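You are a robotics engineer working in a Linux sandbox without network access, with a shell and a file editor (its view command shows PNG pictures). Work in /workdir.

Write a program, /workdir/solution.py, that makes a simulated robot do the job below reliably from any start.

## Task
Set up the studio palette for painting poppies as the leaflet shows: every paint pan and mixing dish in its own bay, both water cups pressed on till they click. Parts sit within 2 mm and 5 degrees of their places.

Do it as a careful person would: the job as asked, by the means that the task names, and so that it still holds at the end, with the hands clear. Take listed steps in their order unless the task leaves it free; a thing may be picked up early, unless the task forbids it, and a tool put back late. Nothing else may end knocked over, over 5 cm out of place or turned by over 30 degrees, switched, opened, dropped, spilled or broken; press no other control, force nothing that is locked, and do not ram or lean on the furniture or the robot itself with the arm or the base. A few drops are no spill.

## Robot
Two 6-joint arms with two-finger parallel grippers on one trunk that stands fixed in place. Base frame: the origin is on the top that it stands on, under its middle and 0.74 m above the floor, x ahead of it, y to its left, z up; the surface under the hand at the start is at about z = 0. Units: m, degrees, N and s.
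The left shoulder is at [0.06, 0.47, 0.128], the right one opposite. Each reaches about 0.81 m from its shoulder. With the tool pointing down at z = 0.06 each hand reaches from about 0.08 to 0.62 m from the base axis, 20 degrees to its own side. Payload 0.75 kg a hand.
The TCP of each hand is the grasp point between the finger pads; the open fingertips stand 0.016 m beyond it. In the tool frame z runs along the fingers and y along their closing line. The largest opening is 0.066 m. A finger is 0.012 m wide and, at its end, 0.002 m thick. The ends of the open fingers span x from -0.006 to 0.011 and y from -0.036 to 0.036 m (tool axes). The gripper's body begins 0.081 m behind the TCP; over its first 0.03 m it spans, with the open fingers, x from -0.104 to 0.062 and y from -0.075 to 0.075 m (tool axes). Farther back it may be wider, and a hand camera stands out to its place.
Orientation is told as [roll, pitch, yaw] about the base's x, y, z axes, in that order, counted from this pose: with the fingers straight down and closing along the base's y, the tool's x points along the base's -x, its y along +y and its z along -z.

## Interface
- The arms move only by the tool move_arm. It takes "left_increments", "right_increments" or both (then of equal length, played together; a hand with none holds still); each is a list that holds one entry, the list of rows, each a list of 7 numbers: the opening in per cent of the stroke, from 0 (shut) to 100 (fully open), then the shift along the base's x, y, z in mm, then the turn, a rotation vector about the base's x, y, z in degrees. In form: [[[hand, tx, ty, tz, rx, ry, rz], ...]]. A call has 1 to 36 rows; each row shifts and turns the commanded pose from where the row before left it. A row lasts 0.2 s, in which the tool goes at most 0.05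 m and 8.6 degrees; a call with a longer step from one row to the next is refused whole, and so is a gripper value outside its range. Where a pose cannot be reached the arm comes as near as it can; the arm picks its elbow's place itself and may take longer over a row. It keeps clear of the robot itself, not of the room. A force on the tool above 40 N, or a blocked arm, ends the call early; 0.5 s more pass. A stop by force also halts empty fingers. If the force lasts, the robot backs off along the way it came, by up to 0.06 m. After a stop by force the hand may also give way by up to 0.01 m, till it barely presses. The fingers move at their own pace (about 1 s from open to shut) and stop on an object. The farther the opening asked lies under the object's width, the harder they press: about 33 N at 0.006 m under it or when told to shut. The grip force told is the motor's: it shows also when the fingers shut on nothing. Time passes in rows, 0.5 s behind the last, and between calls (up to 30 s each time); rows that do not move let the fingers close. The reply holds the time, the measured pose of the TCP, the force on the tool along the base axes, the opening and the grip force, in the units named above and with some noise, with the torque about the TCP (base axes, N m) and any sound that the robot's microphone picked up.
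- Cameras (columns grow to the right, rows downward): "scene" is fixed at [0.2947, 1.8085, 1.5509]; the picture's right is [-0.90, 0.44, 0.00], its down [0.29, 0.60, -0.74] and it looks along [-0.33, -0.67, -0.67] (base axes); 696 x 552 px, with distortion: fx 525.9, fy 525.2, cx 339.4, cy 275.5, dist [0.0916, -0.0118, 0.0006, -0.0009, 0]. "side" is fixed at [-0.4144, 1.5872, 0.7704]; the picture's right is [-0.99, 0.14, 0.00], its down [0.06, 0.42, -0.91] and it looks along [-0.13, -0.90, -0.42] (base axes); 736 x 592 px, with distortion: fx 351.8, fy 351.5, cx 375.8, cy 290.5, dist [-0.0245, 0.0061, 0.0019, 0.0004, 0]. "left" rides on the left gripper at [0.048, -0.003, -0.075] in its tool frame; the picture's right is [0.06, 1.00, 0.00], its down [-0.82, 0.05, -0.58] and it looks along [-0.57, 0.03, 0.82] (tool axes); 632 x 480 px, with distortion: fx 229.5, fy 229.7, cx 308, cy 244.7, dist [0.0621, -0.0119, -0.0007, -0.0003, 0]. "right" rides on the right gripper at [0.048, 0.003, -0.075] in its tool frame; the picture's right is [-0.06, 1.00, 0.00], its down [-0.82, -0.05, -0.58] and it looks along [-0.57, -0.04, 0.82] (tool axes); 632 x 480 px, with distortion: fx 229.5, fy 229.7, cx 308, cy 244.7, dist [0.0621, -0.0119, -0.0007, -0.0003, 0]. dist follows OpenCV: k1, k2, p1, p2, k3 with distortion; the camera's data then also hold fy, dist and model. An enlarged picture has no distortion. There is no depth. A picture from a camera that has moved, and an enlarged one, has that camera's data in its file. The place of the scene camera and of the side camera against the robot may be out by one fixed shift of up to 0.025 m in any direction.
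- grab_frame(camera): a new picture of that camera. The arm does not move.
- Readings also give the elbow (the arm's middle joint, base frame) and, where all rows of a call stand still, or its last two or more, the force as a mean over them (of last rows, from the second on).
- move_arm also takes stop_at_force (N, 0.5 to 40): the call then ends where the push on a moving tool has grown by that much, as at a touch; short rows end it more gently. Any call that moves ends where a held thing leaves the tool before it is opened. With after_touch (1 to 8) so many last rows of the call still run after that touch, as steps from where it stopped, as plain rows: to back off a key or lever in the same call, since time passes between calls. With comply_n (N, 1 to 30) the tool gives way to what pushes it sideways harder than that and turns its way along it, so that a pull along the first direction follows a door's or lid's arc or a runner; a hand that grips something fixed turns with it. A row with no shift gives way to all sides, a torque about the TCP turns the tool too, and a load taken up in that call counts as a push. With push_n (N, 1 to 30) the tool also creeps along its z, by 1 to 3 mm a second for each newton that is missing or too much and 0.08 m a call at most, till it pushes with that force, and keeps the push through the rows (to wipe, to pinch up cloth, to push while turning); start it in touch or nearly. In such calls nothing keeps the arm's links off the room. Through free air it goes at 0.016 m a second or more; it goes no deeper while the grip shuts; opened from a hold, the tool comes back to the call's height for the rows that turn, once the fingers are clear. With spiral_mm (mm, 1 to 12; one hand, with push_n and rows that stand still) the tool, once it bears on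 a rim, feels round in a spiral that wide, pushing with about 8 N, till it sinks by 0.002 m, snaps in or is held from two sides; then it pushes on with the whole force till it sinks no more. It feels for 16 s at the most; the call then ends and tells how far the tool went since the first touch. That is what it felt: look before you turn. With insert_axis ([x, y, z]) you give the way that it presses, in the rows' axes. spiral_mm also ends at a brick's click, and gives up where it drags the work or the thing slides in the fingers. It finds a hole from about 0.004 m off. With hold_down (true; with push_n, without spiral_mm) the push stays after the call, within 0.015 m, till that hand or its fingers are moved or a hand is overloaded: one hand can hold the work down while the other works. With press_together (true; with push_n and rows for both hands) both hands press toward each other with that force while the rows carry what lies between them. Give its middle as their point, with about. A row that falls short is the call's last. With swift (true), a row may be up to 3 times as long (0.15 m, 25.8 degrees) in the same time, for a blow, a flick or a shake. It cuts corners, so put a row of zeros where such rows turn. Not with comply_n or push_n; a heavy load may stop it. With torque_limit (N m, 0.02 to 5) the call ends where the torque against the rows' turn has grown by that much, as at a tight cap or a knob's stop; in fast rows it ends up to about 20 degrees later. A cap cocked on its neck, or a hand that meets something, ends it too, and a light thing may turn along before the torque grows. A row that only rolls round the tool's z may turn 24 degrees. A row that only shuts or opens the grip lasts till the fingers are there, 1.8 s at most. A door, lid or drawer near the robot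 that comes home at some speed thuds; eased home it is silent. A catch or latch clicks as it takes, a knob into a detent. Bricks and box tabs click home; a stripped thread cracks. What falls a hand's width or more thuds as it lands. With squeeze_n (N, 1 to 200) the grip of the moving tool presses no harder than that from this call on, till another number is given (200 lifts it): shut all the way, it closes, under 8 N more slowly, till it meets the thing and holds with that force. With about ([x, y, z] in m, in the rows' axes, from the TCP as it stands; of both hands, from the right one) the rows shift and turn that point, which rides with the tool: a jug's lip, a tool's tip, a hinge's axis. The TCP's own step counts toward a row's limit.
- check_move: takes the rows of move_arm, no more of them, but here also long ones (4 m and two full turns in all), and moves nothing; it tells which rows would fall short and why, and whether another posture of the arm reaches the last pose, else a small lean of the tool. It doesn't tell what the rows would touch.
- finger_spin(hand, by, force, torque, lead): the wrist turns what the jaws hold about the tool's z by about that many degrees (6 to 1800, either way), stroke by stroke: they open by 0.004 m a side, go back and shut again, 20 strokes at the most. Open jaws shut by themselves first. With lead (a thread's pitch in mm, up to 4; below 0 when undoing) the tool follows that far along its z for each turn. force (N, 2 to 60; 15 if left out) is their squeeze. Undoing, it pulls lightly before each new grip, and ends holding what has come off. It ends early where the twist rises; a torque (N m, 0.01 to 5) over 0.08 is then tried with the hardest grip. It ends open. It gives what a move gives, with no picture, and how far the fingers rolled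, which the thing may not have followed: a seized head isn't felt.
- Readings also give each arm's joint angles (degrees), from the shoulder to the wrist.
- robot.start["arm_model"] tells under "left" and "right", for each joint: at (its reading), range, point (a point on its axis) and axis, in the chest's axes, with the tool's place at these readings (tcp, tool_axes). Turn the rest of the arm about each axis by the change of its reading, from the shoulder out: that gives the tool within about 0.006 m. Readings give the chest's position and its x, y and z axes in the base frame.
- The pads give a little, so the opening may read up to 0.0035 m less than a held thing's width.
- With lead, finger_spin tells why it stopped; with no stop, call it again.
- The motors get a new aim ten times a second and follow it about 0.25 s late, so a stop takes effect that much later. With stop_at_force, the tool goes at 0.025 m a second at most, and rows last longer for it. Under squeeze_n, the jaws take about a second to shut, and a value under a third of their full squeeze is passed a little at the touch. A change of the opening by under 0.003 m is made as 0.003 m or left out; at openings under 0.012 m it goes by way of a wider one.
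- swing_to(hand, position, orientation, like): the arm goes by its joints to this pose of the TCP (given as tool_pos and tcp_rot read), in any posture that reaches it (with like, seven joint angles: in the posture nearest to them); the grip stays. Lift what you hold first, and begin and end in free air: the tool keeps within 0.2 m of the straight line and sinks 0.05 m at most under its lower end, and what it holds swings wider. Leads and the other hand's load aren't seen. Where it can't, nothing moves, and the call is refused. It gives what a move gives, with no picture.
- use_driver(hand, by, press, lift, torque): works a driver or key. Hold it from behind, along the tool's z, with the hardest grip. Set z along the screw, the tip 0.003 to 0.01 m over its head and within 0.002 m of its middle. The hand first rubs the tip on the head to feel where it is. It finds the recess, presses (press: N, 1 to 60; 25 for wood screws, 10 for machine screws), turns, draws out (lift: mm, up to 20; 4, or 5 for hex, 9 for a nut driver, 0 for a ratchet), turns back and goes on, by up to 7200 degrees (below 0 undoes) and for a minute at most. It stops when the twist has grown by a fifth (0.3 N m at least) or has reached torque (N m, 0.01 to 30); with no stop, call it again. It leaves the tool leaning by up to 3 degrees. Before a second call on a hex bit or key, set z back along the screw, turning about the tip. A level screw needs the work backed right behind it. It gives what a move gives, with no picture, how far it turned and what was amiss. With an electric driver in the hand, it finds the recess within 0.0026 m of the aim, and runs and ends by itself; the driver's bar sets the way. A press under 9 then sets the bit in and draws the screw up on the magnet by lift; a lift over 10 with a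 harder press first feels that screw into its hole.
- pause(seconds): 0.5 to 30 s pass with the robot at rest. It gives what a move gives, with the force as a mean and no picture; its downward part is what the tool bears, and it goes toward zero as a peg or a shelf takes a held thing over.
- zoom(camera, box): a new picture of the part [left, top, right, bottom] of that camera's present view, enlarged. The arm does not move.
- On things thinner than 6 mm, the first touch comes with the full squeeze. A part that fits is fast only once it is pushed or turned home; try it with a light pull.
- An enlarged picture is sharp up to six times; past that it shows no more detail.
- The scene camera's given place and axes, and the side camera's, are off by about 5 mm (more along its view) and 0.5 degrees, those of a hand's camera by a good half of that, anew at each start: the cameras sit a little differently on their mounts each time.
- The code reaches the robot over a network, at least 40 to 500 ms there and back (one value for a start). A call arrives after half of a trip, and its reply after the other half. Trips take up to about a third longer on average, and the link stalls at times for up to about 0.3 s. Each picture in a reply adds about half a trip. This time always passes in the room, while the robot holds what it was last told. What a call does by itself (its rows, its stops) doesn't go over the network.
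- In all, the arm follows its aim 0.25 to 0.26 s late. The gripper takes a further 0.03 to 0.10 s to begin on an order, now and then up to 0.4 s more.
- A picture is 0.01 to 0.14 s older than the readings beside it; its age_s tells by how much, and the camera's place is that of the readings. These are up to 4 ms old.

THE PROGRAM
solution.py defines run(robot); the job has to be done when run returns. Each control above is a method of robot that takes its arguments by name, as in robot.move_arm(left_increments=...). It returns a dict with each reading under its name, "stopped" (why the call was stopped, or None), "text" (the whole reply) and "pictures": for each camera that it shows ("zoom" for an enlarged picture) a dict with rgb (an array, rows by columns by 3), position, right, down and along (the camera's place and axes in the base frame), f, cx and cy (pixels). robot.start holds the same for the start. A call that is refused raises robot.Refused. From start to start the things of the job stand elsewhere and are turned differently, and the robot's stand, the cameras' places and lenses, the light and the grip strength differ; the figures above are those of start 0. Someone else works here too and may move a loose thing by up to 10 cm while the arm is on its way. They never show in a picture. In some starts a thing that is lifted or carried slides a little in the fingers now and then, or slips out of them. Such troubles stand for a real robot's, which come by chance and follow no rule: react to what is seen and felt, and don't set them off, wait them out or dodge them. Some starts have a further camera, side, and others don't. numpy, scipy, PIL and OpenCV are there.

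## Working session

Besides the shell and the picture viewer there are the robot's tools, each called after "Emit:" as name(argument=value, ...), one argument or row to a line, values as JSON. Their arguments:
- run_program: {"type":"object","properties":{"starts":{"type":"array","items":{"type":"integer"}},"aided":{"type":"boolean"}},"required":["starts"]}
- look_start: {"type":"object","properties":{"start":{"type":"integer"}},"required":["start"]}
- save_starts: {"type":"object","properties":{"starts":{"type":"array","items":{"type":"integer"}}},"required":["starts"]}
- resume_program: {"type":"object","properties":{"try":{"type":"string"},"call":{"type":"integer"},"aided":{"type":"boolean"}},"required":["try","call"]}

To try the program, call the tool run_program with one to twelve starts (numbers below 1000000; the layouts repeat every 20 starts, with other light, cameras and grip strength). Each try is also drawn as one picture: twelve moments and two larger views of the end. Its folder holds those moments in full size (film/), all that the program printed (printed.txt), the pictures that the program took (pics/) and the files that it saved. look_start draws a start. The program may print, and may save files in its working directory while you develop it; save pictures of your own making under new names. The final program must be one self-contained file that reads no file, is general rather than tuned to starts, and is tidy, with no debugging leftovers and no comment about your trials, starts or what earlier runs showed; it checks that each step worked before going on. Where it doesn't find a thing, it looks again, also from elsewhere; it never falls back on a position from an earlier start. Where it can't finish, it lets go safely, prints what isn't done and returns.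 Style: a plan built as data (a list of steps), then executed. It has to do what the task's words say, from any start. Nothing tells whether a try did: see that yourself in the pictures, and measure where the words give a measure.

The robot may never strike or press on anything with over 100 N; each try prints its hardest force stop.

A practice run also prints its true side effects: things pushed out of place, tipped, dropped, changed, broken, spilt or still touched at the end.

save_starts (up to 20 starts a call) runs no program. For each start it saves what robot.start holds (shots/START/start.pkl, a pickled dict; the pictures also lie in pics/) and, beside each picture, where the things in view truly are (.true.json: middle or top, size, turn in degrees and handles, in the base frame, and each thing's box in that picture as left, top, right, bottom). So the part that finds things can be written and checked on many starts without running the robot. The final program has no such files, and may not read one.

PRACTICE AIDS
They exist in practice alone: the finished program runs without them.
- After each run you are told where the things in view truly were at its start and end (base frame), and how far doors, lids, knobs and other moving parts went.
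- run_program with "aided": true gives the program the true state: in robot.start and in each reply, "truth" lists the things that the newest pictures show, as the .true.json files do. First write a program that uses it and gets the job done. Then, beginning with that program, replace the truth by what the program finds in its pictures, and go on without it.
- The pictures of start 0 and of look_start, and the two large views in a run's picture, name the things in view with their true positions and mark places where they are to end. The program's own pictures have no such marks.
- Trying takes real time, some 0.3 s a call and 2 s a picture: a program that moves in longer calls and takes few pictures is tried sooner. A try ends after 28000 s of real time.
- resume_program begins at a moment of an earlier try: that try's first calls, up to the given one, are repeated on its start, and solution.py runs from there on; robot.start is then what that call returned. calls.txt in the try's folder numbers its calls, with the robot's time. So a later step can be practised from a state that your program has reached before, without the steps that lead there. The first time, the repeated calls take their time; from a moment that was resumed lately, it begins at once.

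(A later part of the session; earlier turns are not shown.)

```bash
cd /workdir; ls -la dev; wc -l dev/*.py; cat dev/build.sh; cat dev/p1_geom.py dev/p2_vision.py
```

```text
total 118288
drwxr-xr-x 2 agent agent     4096 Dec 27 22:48 .
drwxr-xr-x 9 agent agent     4096 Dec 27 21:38 ..
-rw-r--r-- 1 agent agent   466905 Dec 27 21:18 005_start11.pkl
-rw-r--r-- 1 agent agent   467006 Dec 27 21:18 005_start6.pkl
-rw-r--r-- 1 agent agent   467428 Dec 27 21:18 005_start8.pkl
-rw-r--r-- 1 agent agent     1021 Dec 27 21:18 an2.py
-rw-r--r-- 1 agent agent     1667 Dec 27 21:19 an3.py
-rw-r--r-- 1 agent agent      705 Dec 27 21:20 an4.py
-rw-r--r-- 1 agent agent      451 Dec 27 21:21 an5.py
-rw-r--r-- 1 agent agent      668 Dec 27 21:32 an6.py
-rw-r--r-- 1 agent agent     3734 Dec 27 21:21 base0.py
-rwxr-xr-x 1 agent agent      149 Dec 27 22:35 build.sh
-rw-r--r-- 1 agent agent     1313 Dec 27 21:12 cal2.py
-rw-r--r-- 1 agent agent     3073 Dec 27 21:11 cal_pal.py
-rw-r--r-- 1 agent agent 91303430 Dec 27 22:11 charts.pkl
-rw-r--r-- 1 agent agent     1427 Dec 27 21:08 e1.py
-rw-r--r-- 1 agent agent      904 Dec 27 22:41 e10.py
-rw-r--r-- 1 agent agent     1412 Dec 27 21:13 e2.py
-rw-r--r-- 1 agent agent     2429 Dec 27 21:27 e3.py
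-rw-r--r-- 1 agent agent      904 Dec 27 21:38 e4.py
-rw-r--r-- 1 agent agent     5422 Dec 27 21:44 e5.py
-rw-r--r-- 1 agent agent     3065 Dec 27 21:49 e6.py
-rw-r--r-- 1 agent agent     3775 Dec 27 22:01 e7.py
-rw-r--r-- 1 agent agent     1828 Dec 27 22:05 e8.py
-rw-r--r-- 1 agent agent      806 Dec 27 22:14 e9.py
-rw-r--r-- 1 agent agent      903 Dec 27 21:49 ecommon.py
-rw-r--r-- 1 agent agent  8930729 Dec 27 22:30 fixed.pkl
-rw-r--r-- 1 agent agent     5008 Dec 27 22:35 hooks.py
-rw-r--r-- 1 agent agent     1529 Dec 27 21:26 laymap.py
-rw-r--r-- 1 agent agent    52479 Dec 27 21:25 layouts.pkl
-rw-r--r-- 1 agent agent     3877 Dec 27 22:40 lib.py
-rw-r--r-- 1 agent agent     2616 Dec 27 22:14 logwrap.py
-rw-r--r-- 1 agent agent      680 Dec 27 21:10 mont.py
-rw-r--r-- 1 agent agent     2991 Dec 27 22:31 offline.py
-rw-r--r-- 1 agent agent     3857 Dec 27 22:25 p1_geom.py
-rw-r--r-- 1 agent agent    10765 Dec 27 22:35 p2_vision.py
-rw-r--r-- 1 agent agent     6030 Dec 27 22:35 p3_things.py
-rw-r--r-- 1 agent agent     8471 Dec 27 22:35 p4_arm.py
-rw-r--r-- 1 agent agent     9765 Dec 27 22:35 p5_chart.py
-rw-r--r-- 1 agent agent    10101 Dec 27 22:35 p6_plan.py
-rw-r--r-- 1 agent agent    16987 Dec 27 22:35 p7_job.py
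-rw-r--r-- 1 agent agent      165 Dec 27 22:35 p8_run.py
-rw-r--r-- 1 agent agent 19082775 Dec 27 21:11 palviews.pkl
-rw-r--r-- 1 agent agent    11103 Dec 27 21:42 sights_005_start11.pkl
-rw-r--r-- 1 agent agent    11345 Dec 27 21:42 sights_005_start6.pkl
-rw-r--r-- 1 agent agent    10129 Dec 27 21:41 sights_005_start8.pkl
-rw-r--r-- 1 agent agent     3538 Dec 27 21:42 sights_008_start8.pkl
-rw-r--r-- 1 agent agent      764 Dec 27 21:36 t1.py
-rw-r--r-- 1 agent agent     1967 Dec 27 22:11 t10.py
-rw-r--r-- 1 agent agent     1678 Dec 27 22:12 t11.py
-rw-r--r-- 1 agent agent      572 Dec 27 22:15 t12.py
-rw-r--r-- 1 agent agent     1474 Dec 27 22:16 t13.py
-rw-r--r-- 1 agent agent     1509 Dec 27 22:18 t14.py
-rw-r--r-- 1 agent agent      190 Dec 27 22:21 t15.py
-rw-r--r-- 1 agent agent      970 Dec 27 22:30 t16.py
-rw-r--r-- 1 agent agent      929 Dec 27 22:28 t17.py
-rw-r--r-- 1 agent agent      740 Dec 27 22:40 t18.py
-rw-r--r-- 1 agent agent      788 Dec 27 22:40 t19.py
-rw-r--r-- 1 agent agent     1299 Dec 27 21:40 t2.py
-rw-r--r-- 1 agent agent      562 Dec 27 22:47 t20.py
-rw-r--r-- 1 agent agent     1639 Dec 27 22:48 t21.py
-rw-r--r-- 1 agent agent     1921 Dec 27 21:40 t3.py
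-rw-r--r-- 1 agent agent     2909 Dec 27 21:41 t4.py
-rw-r--r-- 1 agent agent     1632 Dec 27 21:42 t5.py
-rw-r--r-- 1 agent agent      930 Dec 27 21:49 t6.py
-rw-r--r-- 1 agent agent     3728 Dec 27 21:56 t7.py
-rw-r--r-- 1 agent agent     1653 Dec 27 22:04 t8.py
-rw-r--r-- 1 agent agent      752 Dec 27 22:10 t9.py
-rw-r--r-- 1 agent agent     5818 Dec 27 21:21 vis0.py
    17 dev/an2.py
    30 dev/an3.py
    11 dev/an4.py
    11 dev/an5.py
    13 dev/an6.py
    67 dev/base0.py
    25 dev/cal2.py
    60 dev/cal_pal.py
    25 dev/e1.py
    15 dev/e10.py
    30 dev/e2.py
    46 dev/e3.py
    18 dev/e4.py
    74 dev/e5.py
    34 dev/e6.py
    46 dev/e7.py
    25 dev/e8.py
    14 dev/e9.py
    16 dev/ecommon.py
    78 dev/hooks.py
    23 dev/laymap.py
    62 dev/lib.py
    42 dev/logwrap.py
    15 dev/mont.py
    51 dev/offline.py
   126 dev/p1_geom.py
   209 dev/p2_vision.py
   135 dev/p3_things.py
   176 dev/p4_arm.py
   199 dev/p5_chart.py
   202 dev/p6_plan.py
   346 dev/p7_job.py
     8 dev/p8_run.py
     9 dev/t1.py
    24 dev/t10.py
    23 dev/t11.py
    10 dev/t12.py
    20 dev/t13.py
    22 dev/t14.py
     6 dev/t15.py
    15 dev/t16.py
    12 dev/t17.py
    15 dev/t18.py
    15 dev/t19.py
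    17 dev/t2.py
    10 dev/t20.py
    26 dev/t21.py
    25 dev/t3.py
    40 dev/t4.py
    23 dev/t5.py
    14 dev/t6.py
    43 dev/t7.py
    24 dev/t8.py
    14 dev/t9.py
   113 dev/vis0.py
  2769 total
#!/bin/sh
cd /workdir; cat dev/p[0-9]_*.py "$@" > solution.py; python3 -m py_compile solution.py; python3 -m pyflakes solution.py 2>/dev/null | head
import functools
import itertools
import math

import cv2
import numpy as np
from scipy import ndimage
from scipy.optimize import least_squares, linear_sum_assignment
from scipy.spatial.transform import Rotation

MM = 0.001
DEG = math.pi / 180


# ---------------------------------------------------------------- poses and kinematics

def frame(turn=np.eye(3), place=(0, 0, 0)):
    pose = np.eye(4)
    pose[:3, :3], pose[:3, 3] = turn, place
    return pose


def shift(x=0.0, y=0.0, z=0.0):
    return frame(place=(x, y, z))


def rx(angle):
    c, s = math.cos(angle), math.sin(angle)
    return np.array([[1, 0, 0], [0, c, -s], [0, s, c]])


def ry(angle):
    c, s = math.cos(angle), math.sin(angle)
    return np.array([[c, 0, s], [0, 1, 0], [-s, 0, c]])


def rz(angle):
    c, s = math.cos(angle), math.sin(angle)
    return np.array([[c, -s, 0], [s, c, 0], [0, 0, 1]])


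def level(x, y, yaw, z=0.0):
    return frame(rz(yaw), (x, y, z))


def inverse(pose):
    return frame(pose[:3, :3].T, -pose[:3, :3].T @ pose[:3, 3])


def apply(pose, points):
    return np.asarray(points) @ pose[:3, :3].T + pose[:3, 3]


def from_vector(vector):
    return frame(Rotation.from_rotvec(vector[3:]).as_matrix(), vector[:3])


def to_vector(pose):
    return np.r_[pose[:3, 3], Rotation.from_matrix(pose[:3, :3]).as_rotvec()]


def yaw_of(pose):
    return math.atan2(pose[1, 0], pose[0, 0])


def lean_of(pose):
    return math.acos(min(1.0, pose[2, 2]))


def wrap(angle, period=2 * math.pi):
    return (angle + period / 2) % period - period / 2


def apart(a, b):
    """Distance of two poses across the table."""
    return math.hypot(a[0, 3] - b[0, 3], a[1, 3] - b[1, 3])


def between(a, b, step, turn):
    """Poses along the straight way from a (left out) to b."""
    way = b[:3, 3] - a[:3, 3]
    spin = Rotation.from_matrix(b[:3, :3] @ a[:3, :3].T).as_rotvec()
    count = max(1, math.ceil(np.linalg.norm(way) / step), math.ceil(np.linalg.norm(spin) / turn))
    return [frame(Rotation.from_rotvec(spin * k / count).as_matrix() @ a[:3, :3], a[:3, 3] + way * k / count)
            for k in range(1, count + 1)]


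DOWN = np.diag([-1.0, 1.0, -1.0])


def facing(yaw, tilt=0.0, roll=0.0):
    """Tool axes with the camera looking along yaw, and the fingertips swung that way by tilt."""
    return rz(yaw) @ ry(-tilt) @ rx(roll) @ DOWN


SHOULDER = {"left": np.array([0.06, 0.47, 0.128]), "right": np.array([0.06, -0.47, 0.128])}
UPPER_ARM, FOREARM, WRIST_TO_TCP = np.array([0.05955, 0.0, 0.3]), 0.3, 0.1997


def skeleton(side, q):
    """Elbow, wrist and tool pose at the joint angles q."""
    upper = rz(q[0]) @ ry(q[1])
    elbow = SHOULDER[side] + upper @ UPPER_ARM
    fore = upper @ ry(q[2])
    wrist = elbow + FOREARM * fore[:, 2]
    hand = fore @ rz(q[3]) @ ry(q[4]) @ rz(q[5])
    return elbow, wrist, frame(hand, wrist + WRIST_TO_TCP * hand[:, 2])


def tool_at(side, q):
    return skeleton(side, q)[2]


def joints_for(side, pose):
    """Joint angles, elbow up, for a tool pose; the arm is taken as stretched where the pose is too far."""
    wrist = pose[:3, 3] - WRIST_TO_TCP * pose[:3, 2] - SHOULDER[side]
    out = math.hypot(wrist[0], wrist[1])
    upper, span = math.hypot(UPPER_ARM[0], UPPER_ARM[2]), math.hypot(out, wrist[2])
    line, kink = math.atan2(out, wrist[2]), math.atan2(UPPER_ARM[0], UPPER_ARM[2])
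    first = line - math.acos(min(1.0, (upper ** 2 + span ** 2 - FOREARM ** 2) / (2 * upper * span)))
    second = line + math.acos(max(-1.0, min(1.0, (FOREARM ** 2 + span ** 2 - upper ** 2) / (2 * FOREARM * span))))
    waist = math.atan2(wrist[1], wrist[0])
    hand = (rz(waist) @ ry(second)).T @ pose[:3, :3]
    return np.array([waist, first - kink, second - first + kink, math.atan2(hand[1, 2], hand[0, 2]),
                     math.acos(max(-1.0, min(1.0, hand[2, 2]))), math.atan2(hand[2, 1], -hand[2, 0])])


# ---------------------------------------------------------------- pictures

FAINT = 0.012


class View:
    """One picture of a hand camera, with the best estimate of where the camera was."""

    def __init__(self, picture, masked=True):
        self.rgb = picture["rgb"].astype(np.float32)
        self.height, self.width = self.rgb.shape[:2]
        self.focal = np.array([picture["f"], picture.get("fy", picture["f"])])
        self.centre = np.array([picture["cx"], picture["cy"]])
        self.dist = np.array(picture.get("dist", np.zeros(5)), float)
        u, _, v = np.linalg.svd(np.array([picture["right"], picture["down"], picture["along"]]).T)
        self.told = frame(u @ v, picture["position"])
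        self.pose = self.told
        self.tool = self.joints = self.tint = None
        self.colour = np.log(self.rgb + 8)
        self.light = np.log(self.rgb.mean(2) + 8)
        self.clear = ~robot_in(self.rgb) if masked else np.ones(self.light.shape, bool)

    def pixels(self, points):
        return self.project(apply(inverse(self.pose), points))

    def project(self, local):
        depth = np.maximum(local[..., 2], 1e-3)
        x, y = np.clip(local[..., 0] / depth, -2, 2), np.clip(local[..., 1] / depth, -2, 2)
        k1, k2, p1, p2 = self.dist[:4]
        r2 = x * x + y * y
        bend = 1 + k1 * np.minimum(r2, 4) + k2 * np.minimum(r2, 4) ** 2
        bent = np.stack([x * bend + 2 * p1 * x * y + p2 * (r2 + 2 * x * x),
                         y * bend + p1 * (r2 + 2 * y * y) + 2 * p2 * x * y], -1)
        return np.where(local[..., 2:] > 1e-3, bent * self.focal + self.centre, -1e4)

    def shows(self, pixels, border=4):
        """Which of these pixels lie in the picture and are not hidden by the robot."""
        seen = ((pixels[..., 0] >= border) & (pixels[..., 0] < self.width - border - 1)
                & (pixels[..., 1] >= border) & (pixels[..., 1] < self.height - border - 1))
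        seen[seen] = self.clear[pixels[seen][:, 1].astype(int), pixels[seen][:, 0].astype(int)]
        return seen

    def hide(self, points):
        """Take what lies behind the solid with these corners as hidden."""
        if apply(inverse(self.pose), points)[:, 2].min() > 0.005:
            mask = np.zeros(self.clear.shape, np.uint8)
            cv2.fillConvexPoly(mask, cv2.convexHull(self.pixels(points).round().astype(np.int32)), 1)
            self.clear &= cv2.dilate(mask, np.ones((7, 7), np.uint8)) == 0

    def scale_at(self, point):
        """Pixels to the metre at that point."""
        return self.focal[0] / max(0.02, apply(inverse(self.pose), point)[2])

    def flatten(self, image, plane, half, step):
        """The image as seen from straight above the plane (rows along its y), and where it is valid."""
        xs, ys = (np.arange(-round(h / step), round(h / step) + 1) * step for h in half)
        grid = np.stack([*np.meshgrid(xs, ys), np.zeros((len(ys), len(xs)))], -1)
        pixels = self.pixels(apply(plane, grid)).astype(np.float32)
        blur = 0.4 * step * self.scale_at(plane[:3, 3])
        if blur > 0.5:
            image = cv2.GaussianBlur(image, (0, 0), min(blur, 8))
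        return sample(image, pixels), self.shows(pixels, 1)


def robot_in(rgb):
    """The black areas that reach in from the picture's border."""
    soft = cv2.GaussianBlur(rgb, (0, 0), 1.5)
    black = (soft.max(2) < 0.36 * np.percentile(soft.max(2), 90)) & (np.ptp(soft, axis=2) < 0.45 * soft.max(2))
    rest = ndimage.binary_fill_holes(~ndimage.binary_opening(black, np.ones((5, 5))))
    return cv2.dilate((~rest).astype(np.uint8), np.ones((9, 9), np.uint8)) > 0


def hue(colour):
    """The part of a logarithmic colour that shadows leave alone."""
    return colour - colour.mean(-1, keepdims=True)


def sample(image, pixels):
    pixels = pixels.astype(np.float32)
    return cv2.remap(image, pixels[..., 0], pixels[..., 1], cv2.INTER_LINEAR, borderMode=cv2.BORDER_REPLICATE)


class Outline:
    """Points on level edges of a thing, each with the direction in which the picture gets brighter.

    Points marked as ridges lie on thin bright lines instead.
    """

    def __init__(self, points, normals, ridges=False):
        self.points, self.normals = np.array(points, float), np.array(normals, float)
        self.ridges = np.broadcast_to(ridges, len(self.points))

    def __add__(self, other):
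        return Outline(np.r_[self.points, other.points], np.r_[self.normals, other.normals],
                       np.r_[self.ridges, other.ridges])

    def only(self, keep):
        return Outline(self.points[keep], self.normals[keep], self.ridges[keep])

    def cells(self, step):
        return math.ceil(np.linalg.norm(self.points[:, :2], axis=1).max() / step) + 1


def rectangle(size, z, step, trim, centre=(0.0, 0.0), outward=1, ridge=False):
    points, normals = [], []
    for axis, sign in itertools.product((0, 1), (1, -1)):
        reach = size[1 - axis] / 2 - trim
        for along in np.linspace(-reach, reach, int(2 * reach / step) + 1):
            point, normal = np.array([*centre, z]), np.zeros(3)
            point[axis] += sign * size[axis] / 2
            point[1 - axis] += along
            normal[axis] = sign * outward
            points.append(point)
            normals.append(normal)
    return Outline(points, normals, ridge)


def circle(radius, z, count, centre=(0.0, 0.0), outward=1):
    angles = np.arange(count) * 2 * math.pi / count
    normals = np.stack([np.cos(angles), np.sin(angles), np.zeros(count)], 1)
    return Outline(normals * radius + [*centre, z], normals * outward)


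def edge_offsets(image, pixels, across, reach, ridges, width):
    """Along each direction, the offset and strength of the best rise, or of the best ridge of that width."""
    spare = math.ceil(reach + 3 + 2 * width * ridges.any())
    offsets = np.arange(-spare, spare + 0.1, 0.5)
    lines = pixels[:, None] + offsets[None, :, None] * across[:, None]
    along = np.stack([-across[:, 1], across[:, 0]], 1)[:, None]
    profile = sum(sample(image, lines + k * along) for k in (-2, -1, 0, 1, 2)) / 5
    response, sigma = 2 * ndimage.gaussian_filter1d(profile, 1.8, axis=1, order=1), max(2.0, width)
    response[ridges] = -ndimage.gaussian_filter1d(profile[ridges], sigma, axis=1, order=2, truncate=5) * sigma ** 2
    inside = np.abs(offsets) <= reach + 0.5
    response, offsets = response[:, inside], offsets[inside]
    best = np.argmax(response * np.exp(-0.5 * (offsets / reach) ** 2), 1).clip(1, len(offsets) - 2)
    before, peak, after = (response[np.arange(len(best)), best + k] for k in (-1, 0, 1))
    return offsets[best] + np.clip(0.25 * (before - after) / np.minimum(before - 2 * peak + after, -1e-9), -0.5, 0.5), peak


class Fit:
    """A pose found in a picture: how many outline points were in view and which share of them it met."""

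    def __init__(self, pose, count=0, share=0.0):
        self.pose, self.count, self.share = pose, count, share


def track(view, image, outline, pose, slack, reaches):
    """Pull the outline onto the picture's edges; slack says how far each of the six coordinates may stray."""
    camera, expected = inverse(view.pose), pose
    scale, slack = view.scale_at(pose[:3, 3]), np.asarray(slack, float)
    nudges = [from_vector(1e-5 * axis) for axis in np.eye(6)]
    for reach in reaches:
        reach = max(1.5, reach * scale)
        pixels, ahead, aside = (view.project(apply(camera @ pose, outline.points + extra))
                                for extra in (0, 1e-4 * outline.normals, 1e-4 * np.cross([0, 0, 1], outline.normals)))
        seen = view.shows(pixels)
        if seen.sum() < 12:
            return Fit(pose)
        pixels, ahead, aside = pixels[seen], ahead[seen] - pixels[seen], aside[seen] - pixels[seen]
        across = np.stack([aside[:, 1], -aside[:, 0]], 1) / (np.linalg.norm(aside, axis=1, keepdims=True) + 1e-12)
        across *= np.sign((across * ahead).sum(1))[:, None]
        offsets, strength = edge_offsets(image, pixels, across, reach, outline.ridges[seen], 1.5 * MM * scale)
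        edges, points = pixels + offsets[:, None] * across, outline.points[seen]
        noise = max(0.4, 0.12 * MM * scale, reach / 4)

        def misses(trial):
            return ((view.project(apply(camera @ trial, points)) - edges) * across).sum(1)

        for _ in range(3):
            miss = misses(pose)
            slope = np.stack([(misses(pose @ nudge) - miss) / 1e-5 for nudge in nudges], 1)
            weight = (strength > FAINT) / (noise ** 2 + miss ** 2) * min(1.0, 60 / len(miss))
            stray = to_vector(inverse(expected) @ pose)
            pose = pose @ from_vector(-np.linalg.solve((slope.T * weight) @ slope + np.diag(slack ** -2),
                                                       (slope.T * weight) @ miss + stray / slack ** 2))
    met = (np.abs(misses(pose)) < max(0.8, 0.35 * MM * scale)) & (strength > FAINT)
    return Fit(pose, len(met), met.mean())


def slopes(flat, valid, soft):
    """Directions of the edges in a flattened image; strong edges count no more than clear ones."""
    flat = cv2.GaussianBlur(flat, (0, 0), 0.8)
    slope = np.stack([cv2.Sobel(flat, cv2.CV_32F, 1, 0), cv2.Sobel(flat, cv2.CV_32F, 0, 1)], -1) / 8
    return slope / (np.linalg.norm(slope, axis=2, keepdims=True) + soft) * valid[..., None]


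def matches(flat, valid, outline, step, turns, keep):
    """Where in a flattened image the outline meets most edges: (share met, level pose about the image's middle)."""
    field, cells = slopes(flat, valid, 0.03).astype(np.float32), outline.cells(step)
    scores = []
    for turn in turns:
        stamp = np.zeros((2 * cells + 1, 2 * cells + 1, 2), np.float32)
        spots = np.round(outline.points @ rz(turn).T / step).astype(int) + cells
        np.add.at(stamp, (spots[:, 1], spots[:, 0]), (outline.normals @ rz(turn).T)[:, :2])
        scores.append(cv2.matchTemplate(field, stamp, cv2.TM_CCORR) / len(spots))
    best, turn = np.max(scores, 0), np.take(turns, np.argmax(scores, 0))
    peaks = np.argwhere(best == ndimage.maximum_filter(best, 7))
    return [(best[row, column], level((column - best.shape[1] // 2) * step, (row - best.shape[0] // 2) * step,
                                      turn[row, column]))
            for row, column in peaks[np.argsort(-best[tuple(peaks.T)])[:keep]]]


def search(view, image, outline, around, half, step, turns, keep):
    """The poses within half of around, turned by one of turns, at which the outline best meets the picture."""
    plane = around @ shift(z=outline.points[:, 2].mean())
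    flat, valid = view.flatten(image, plane, [h + outline.cells(step) * step for h in half], step)
    return [around @ pose for _, pose in matches(flat, valid, outline, step, turns, keep)]
```

```bash
cd /workdir; cat dev/p3_things.py dev/p4_arm.py
```

```text
# ---------------------------------------------------------------- the palette and its parts

PALETTE_SIZE, PALETTE_TOP, BAY_FLOOR = (0.246, 0.176), 0.013, 0.007
PEG_RADIUS, PEG_TOP = 0.006, 0.020
LOOSE = [0.05, 0.05, 0.05, 0.2, 0.2, 0.2]
LYING = [0.02, 0.02, 0.5 * MM, 0.15 * DEG, 0.15 * DEG, 0.2]


class Part:
    """A loose part. Its origin is the middle of its underside; place is where that goes on the palette."""

    floor, tip, squeeze = BAY_FLOOR, 8.5 * MM, 25

    def __init__(self, name, place, colour):
        self.name, self.place, self.colour = name, place, np.array(colour)
        self.pose, self.seated = None, False
        self.radius = np.linalg.norm(self.footprint()[0])

    def seat(self, palette):
        return palette @ shift(*self.place, self.floor)

    def top(self, pose):
        return apply(pose, [0, 0, self.size[2]])

    def alike(self, pose):
        """The poses in which it looks the same."""
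        return [pose @ level(0, 0, turn * DEG) for turn in range(0, 360, self.period)]

    def image(self, view):
        return view.light

    def socket(self):
        """The edges of its empty place on the palette."""
        return rectangle(np.add(self.size[:2], MM), PALETTE_TOP, 3 * MM, 1.5 * MM, self.place)

    def footprint(self):
        return np.array([[1, 1, 0], [1, -1, 0], [-1, -1, 0], [-1, 1, 0]]) * self.size / 2

    def corners(self, pose):
        return apply(pose, np.r_[self.footprint(), self.footprint() + [0, 0, self.size[2]]])

    def outline(self, eye):
        return self.rim

    def fit(self, view, guesses, slack, reaches):
        """The best fit of its outline from these first guesses."""
        image = self.image(view)
        return max((track(view, image, self.outline(apply(inverse(guess), view.pose[:3, 3])), guess, slack, reaches)
                    for guess in guesses), key=lambda fit: fit.share)

    def find(self, view, near):
        """Where it lies flat, if that is within a finger's width of near."""
        guesses = search(view, self.image(view), self.rim, near, (0.014, 0.014), 0.7 * MM, self.askew, 3)
        return self.fit(view, guesses, LYING, [1.5 * MM, MM, 0.5 * MM])


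class Pan(Part):
    size, turns, period = (0.026, 0.036, 0.016), (0, 90), 180
    rim, askew = rectangle((0.0228, 0.0328), 0.0161, MM, 2.5 * MM), np.arange(-15, 16, 3) * DEG

    def image(self, view):
        if np.linalg.norm(hue(self.colour)) < 0.1:
            return view.light
        return np.exp(-np.ptp(cv2.GaussianBlur(view.colour, (0, 0), 0.6) - view.tint, axis=2)).astype(np.float32)

    def outline(self, eye):
        """The paint lies a little lower than the rim, which hides its near edges."""
        edges = self.rim.only(slice(None))
        edges.points[((eye - edges.points) * edges.normals).sum(1) < 0, 2] -= 0.6 * MM
        return edges


class Dish(Part):
    size, turns, period = (0.082, 0.056, 0.016), (0, 180), 360
    rim = (rectangle((0.077, 0.051), 0.0155, 1.5 * MM, 5 * MM)
           + rectangle((0.081, 0.055), 0.0155, 1.5 * MM, 6 * MM, outward=-1))
    askew = np.arange(-9, 10, 1.5) * DEG

    def __init__(self, name, place, colour, dividers=()):
        super().__init__(name, place, colour)
        self.walls = [-0.036, *dividers, 0.036]

    def outline(self, eye):
        """The rim, and as much of the bright floor as the walls leave in sight."""
        floor = rectangle((0.0704, 0.0443), 0.0043, 1.5 * MM, 2 * MM, outward=-1)
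        over = floor.points + (eye - floor.points) * 0.012 / (eye[2] - 0.0043)
        seen = (np.digitize(over[:, 0], self.walls) == np.digitize(floor.points[:, 0], self.walls))
        return (rectangle((0.079, 0.053), 0.0154, 1.5 * MM, 5 * MM, ridge=True)
                + floor.only(seen & (np.abs(over[:, 1]) < 0.023)))


class Cup(Part):
    size, turns, period = (0.042, 0.042, 0.038), (0,), 15
    floor, tip = PALETTE_TOP, 21 * MM
    rim, askew = circle(0.01825, 0.0381, 90), [0.0]

    def socket(self):
        return circle(PEG_RADIUS, PEG_TOP, 24, self.place)

    def footprint(self):
        return circle(self.size[0] / 2, 0, 16).points


def palette_outline(parts):
    outline = rectangle(PALETTE_SIZE, PALETTE_TOP, 3 * MM, 12 * MM, outward=-1)
    return sum((part.socket() for part in parts if not part.seated), outline)


def find_palette(view, parts, around, half, turns):
    """The palette as the camera sees it, without trusting the camera's pose."""
    outline = palette_outline(parts)
    fits = [track(view, view.light, outline, guess, LOOSE, [6 * MM, 5 * MM, 4 * MM, 3 * MM, 2 * MM, MM])
            for guess in search(view, view.light, outline, around, half, 3 * MM, turns, 12)]
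    return max(fits, key=lambda fit: fit.count * (fit.share - 0.5))


def leaflet_parts():
    """The parts in the leaflet's order; colours are logarithms of red, green and blue against the table's."""
    plain = [[0.10, -0.03, -0.07], [0.10, 0.01, -0.11], [0.07, 0.03, -0.10]]
    divided = [[-0.05, -0.01, 0.06], [0.07, 0.03, -0.10], [0.02, -0.02, 0.00]]
    return [Pan("scarlet pan", (-0.099, 0.062), (0.22, -0.95, -1.09)),
            Pan("rose pan", (-0.063, 0.062), (0.24, -0.53, -0.15)),
            Pan("sienna pan", (-0.027, 0.062), (-0.38, -0.90, -1.26)),
            Pan("orange pan", (0.009, 0.062), (0.29, -0.35, -1.45)),
            Pan("lemon pan", (0.045, 0.062), (0.28, 0.14, -2.04)),
            Pan("grey pan", (-0.099, -0.062), (-0.60, -0.62, -0.61)),
            Pan("ultramarine pan", (-0.063, -0.062), (-1.09, -0.88, -0.06)),
            Pan("turquoise pan", (-0.027, -0.062), (-1.18, -0.09, -0.06)),
            Pan("sap green pan", (0.009, -0.062), (-0.81, -0.28, -1.09)),
            Pan("violet pan", (0.045, -0.062), (-0.48, -1.01, -0.20)),
            Dish("plain dish", (-0.0715, 0.0), plain),
            Dish("divided dish", (0.0175, 0.0), divided, dividers=(-0.0125, 0.0125)),
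            Cup("first water cup", (0.095, 0.04), (-1.18, -0.93, -0.71)),
            Cup("second water cup", (0.095, -0.04), (-1.18, -0.93, -0.71))]

# ---------------------------------------------------------------- an arm

STROKE = 0.066
SIGHT = np.array([-math.sin(8 * DEG), 0, math.cos(8 * DEG)])
STIFFNESS = np.array([100, 230, 300, 78, 37, 10])


class Trouble(Exception):
    """A step did not work."""


class Arm:
    """One arm, commanded in true poses: it makes up for its joints' errors and for their friction."""

    def __init__(self, robot, side):
        self.robot, self.side = robot, side
        self.errors = np.zeros(6)
        self.base, self.mount = np.eye(4), np.eye(4)
        self.bias, self.sense = np.zeros(6), np.zeros(6)
        self.play = np.array([0.15, 0.8, 0.3, 0.35, 0.35, 0.35]) * DEG
        self.opening, self.tint, self.sounds = STROKE, np.zeros(3), []
        self.read(robot.start)
        self.aim = self.reading
        self.camera = inverse(self.reading) @ View(robot.start["pictures"][side]).told

    def read(self, reply):
        self.reply = reply
        turn = Rotation.from_euler("xyz", reply[self.side + "_tcp_rot"], degrees=True).as_matrix() @ DOWN
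        self.reading = frame(turn, reply[self.side + "_tool_pos"])
        self.joints = joints_for(self.side, self.reading)
        self.width = reply[self.side + "_gripper_width"]
        self.sounds.append(str(reply.get("heard", "")))

    @property
    def pose(self):
        return self.tool(self.joints)

    def tool(self, q):
        """Where the tool truly is when the joints read q."""
        return self.base @ tool_at(self.side, q + self.errors)

    def solve(self, pose):
        """What the joints read when the tool truly is at that pose."""
        return joints_for(self.side, inverse(self.base) @ pose) - self.errors

    def send(self, aims, **options):
        """Play these commanded poses, one to a row."""
        rows = []
        for aim in aims:
            for pose in between(self.aim, aim, 0.049, 8.4 * DEG):
                way = np.round((pose[:3, 3] - self.aim[:3, 3]) / MM, 1)
                spin = np.round(Rotation.from_matrix(pose[:3, :3] @ self.aim[:3, :3].T).as_rotvec(degrees=True), 1)
                self.aim = frame(Rotation.from_rotvec(spin, degrees=True).as_matrix() @ self.aim[:3, :3],
                                 self.aim[:3, 3] + way * MM)
                rows.append([round(100 * self.opening / STROKE, 1), *way.tolist(), *spin.tolist()])
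        for first in range(0, len(rows), 36):
            self.read(self.robot.move_arm(**{self.side + "_increments": [rows[first:first + 36]]}, **options))
            if self.reply["stopped"]:
                self.aim, self.sense = self.reading, np.zeros(6)
                raise Trouble(self.reply["stopped"])

    def follow(self, path, rest=2, touching=False, load=0.0):
        """Run through joint readings, leading each joint by what its friction and a downward push swallow.

        A move that touches nothing teaches how the joints lag.
        """
        start = last = self.joints
        aims, before = [], self.sense
        for q in path:
            self.sense = np.clip(self.sense + (q - last) / (0.5 * self.play), -1, 1)
            last = q
            aims.append(tool_at(self.side, q + self.bias + self.play * self.sense + load * self.give(q)))
        self.send(aims + aims[-1:] * rest)
        if not touching:
            miss = last - self.joints
            turned = (self.sense * before < -0.9) & (np.abs(last - start) > 3 * self.play)
            growth = np.clip(0.15 * miss * self.sense, -0.2 * self.play, 0.2 * self.play) * turned
            self.play = np.clip(self.play + growth, 0.05 * DEG, 1.6 * DEG)
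            self.bias = self.bias + miss - growth * self.sense

    def give(self, q):
        """How far each joint yields to one newton with which the tool pushes down."""
        levers = [(self.tool(q)[2, 3] - self.tool(q + 1e-4 * axis)[2, 3]) / 1e-4 for axis in np.eye(6)]
        return levers / STIFFNESS

    def line(self, *poses, step=0.03, **options):
        path, last = [], self.pose
        for pose in poses:
            path += [self.solve(part) for part in between(last, pose, step, 200 * step * DEG)]
            last = pose
        self.follow(path, **options)

    def sweep(self, pose):
        """Go to a pose with all joints turning evenly."""
        start, way = self.joints, self.solve(pose) - self.joints
        count = math.ceil(max(np.linalg.norm((pose - self.pose)[:3, 3]) / 0.03, np.abs(way).max() / (6 * DEG)))
        self.follow([start + way * k / count for k in range(1, count + 1)])

    def swing(self, pose):
        """Go to a pose by the robot's own means, after which its commanded pose is known."""
        angles = Rotation.from_matrix(pose[:3, :3] @ DOWN).as_euler("xyz", degrees=True)
        self.read(self.robot.swing_to(hand=self.side, position=pose[:3, 3].tolist(), orientation=angles.tolist(),
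                                      like=list(self.reply[self.side + "_joint angles"])))
        self.aim = self.reading if self.reply["stopped"] else pose

    def fingers(self, opening, **options):
        self.opening = min(STROKE, opening)
        self.send([self.aim] * 4, **options)

    def look(self, box=None):
        reply = (self.robot.grab_frame(camera=self.side) if box is None
                 else self.robot.zoom(camera=self.side, box=[float(edge) for edge in box]))
        view = View(reply["pictures"][self.side if box is None else "zoom"], masked=box is None)
        view.joints = joints_for(self.side, view.told @ inverse(self.camera))
        return self.place(view)

    def place(self, view):
        view.tool, view.tint = self.tool(view.joints), self.tint
        view.pose = view.tool @ self.camera @ self.mount
        return view

    def look_at(self, point, radius):
        """An enlarged picture that holds everything within radius of the point."""
        lens = self.robot.start["pictures"][self.side]
        height, width = lens["rgb"].shape[:2]
        local = apply(inverse(self.pose @ self.camera @ self.mount), point)
        local[2] = max(local[2], 0.02)
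        middle = local[:2] / local[2] * lens["f"] + [lens["cx"], lens["cy"]]
        tall = np.clip(radius * lens["f"] * np.linalg.norm(local) / local[2] ** 2, height / 10, height / 2.4)
        half = np.array([tall * width / height, tall])
        middle = np.clip(middle, half, [width, height] - half)
        return self.look([*(middle - half), *(middle + half)])

    def calibrate(self, sights, palette):
        """Fit the arm's stand, joint errors and camera mount to (joint readings, palette in the camera) pairs.

        Gives the palette's pose anew, and each pair's misfit.
        """
        spread = np.r_[np.array([6, 6, 3]) * MM, np.array([0.3, 0.3, 1.5, 0.5, 0.5, 3, 3, 3]) * DEG,
                       [4 * MM] * 3, [0.3 * DEG] * 3, 0.05, 0.05, 0.15]
        foot = shift(*SHOULDER[self.side])

        def unpack(z):
            x = z * spread
            return (foot @ from_vector(x[:6]) @ inverse(foot), np.r_[0, x[6:11]], from_vector(x[11:17]),
                    palette @ level(*x[17:]))

        def misfit(z):
            base, errors, mount, lying = unpack(z)
            rows = [z]
            for q, seen in sights:
                miss = inverse(lying) @ base @ tool_at(self.side, q + errors) @ self.camera @ mount @ seen
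                rows.append(to_vector(miss) / ([0.25 * MM] * 3 + [0.06 * DEG] * 3))
            return np.concatenate(rows)

        result = least_squares(misfit, least_squares(misfit, np.zeros(20)).x, loss="soft_l1", f_scale=2, max_nfev=20)
        self.base, self.errors, self.mount, lying = unpack(result.x)
        return lying, np.abs(result.fun[20:].reshape(-1, 6)).max(1)


def aimed(wrist, target, yaw, aside, camera):
    """The tool pose with that wrist point whose camera has the target in its free field, aside of the middle."""
    sight, turn = rx(aside) @ SIGHT, facing(yaw)
    for _ in range(8):
        pose = frame(turn, wrist + WRIST_TO_TCP * turn[:, 2])
        way = target - (pose @ camera)[:3, 3]
        turn = Rotation.from_rotvec(0.6 * np.cross(turn @ sight, way / np.linalg.norm(way))).as_matrix() @ turn
    return frame(turn, wrist + WRIST_TO_TCP * turn[:, 2])



def eyeing(eye, target, yaw, camera):
    """The tool pose that puts the camera at eye, with the target in its free field."""
    turn = Rotation.align_vectors([target - eye], [facing(yaw) @ SIGHT])[0].as_matrix() @ facing(yaw)
    return frame(turn, eye - turn @ camera[:3, 3])
```

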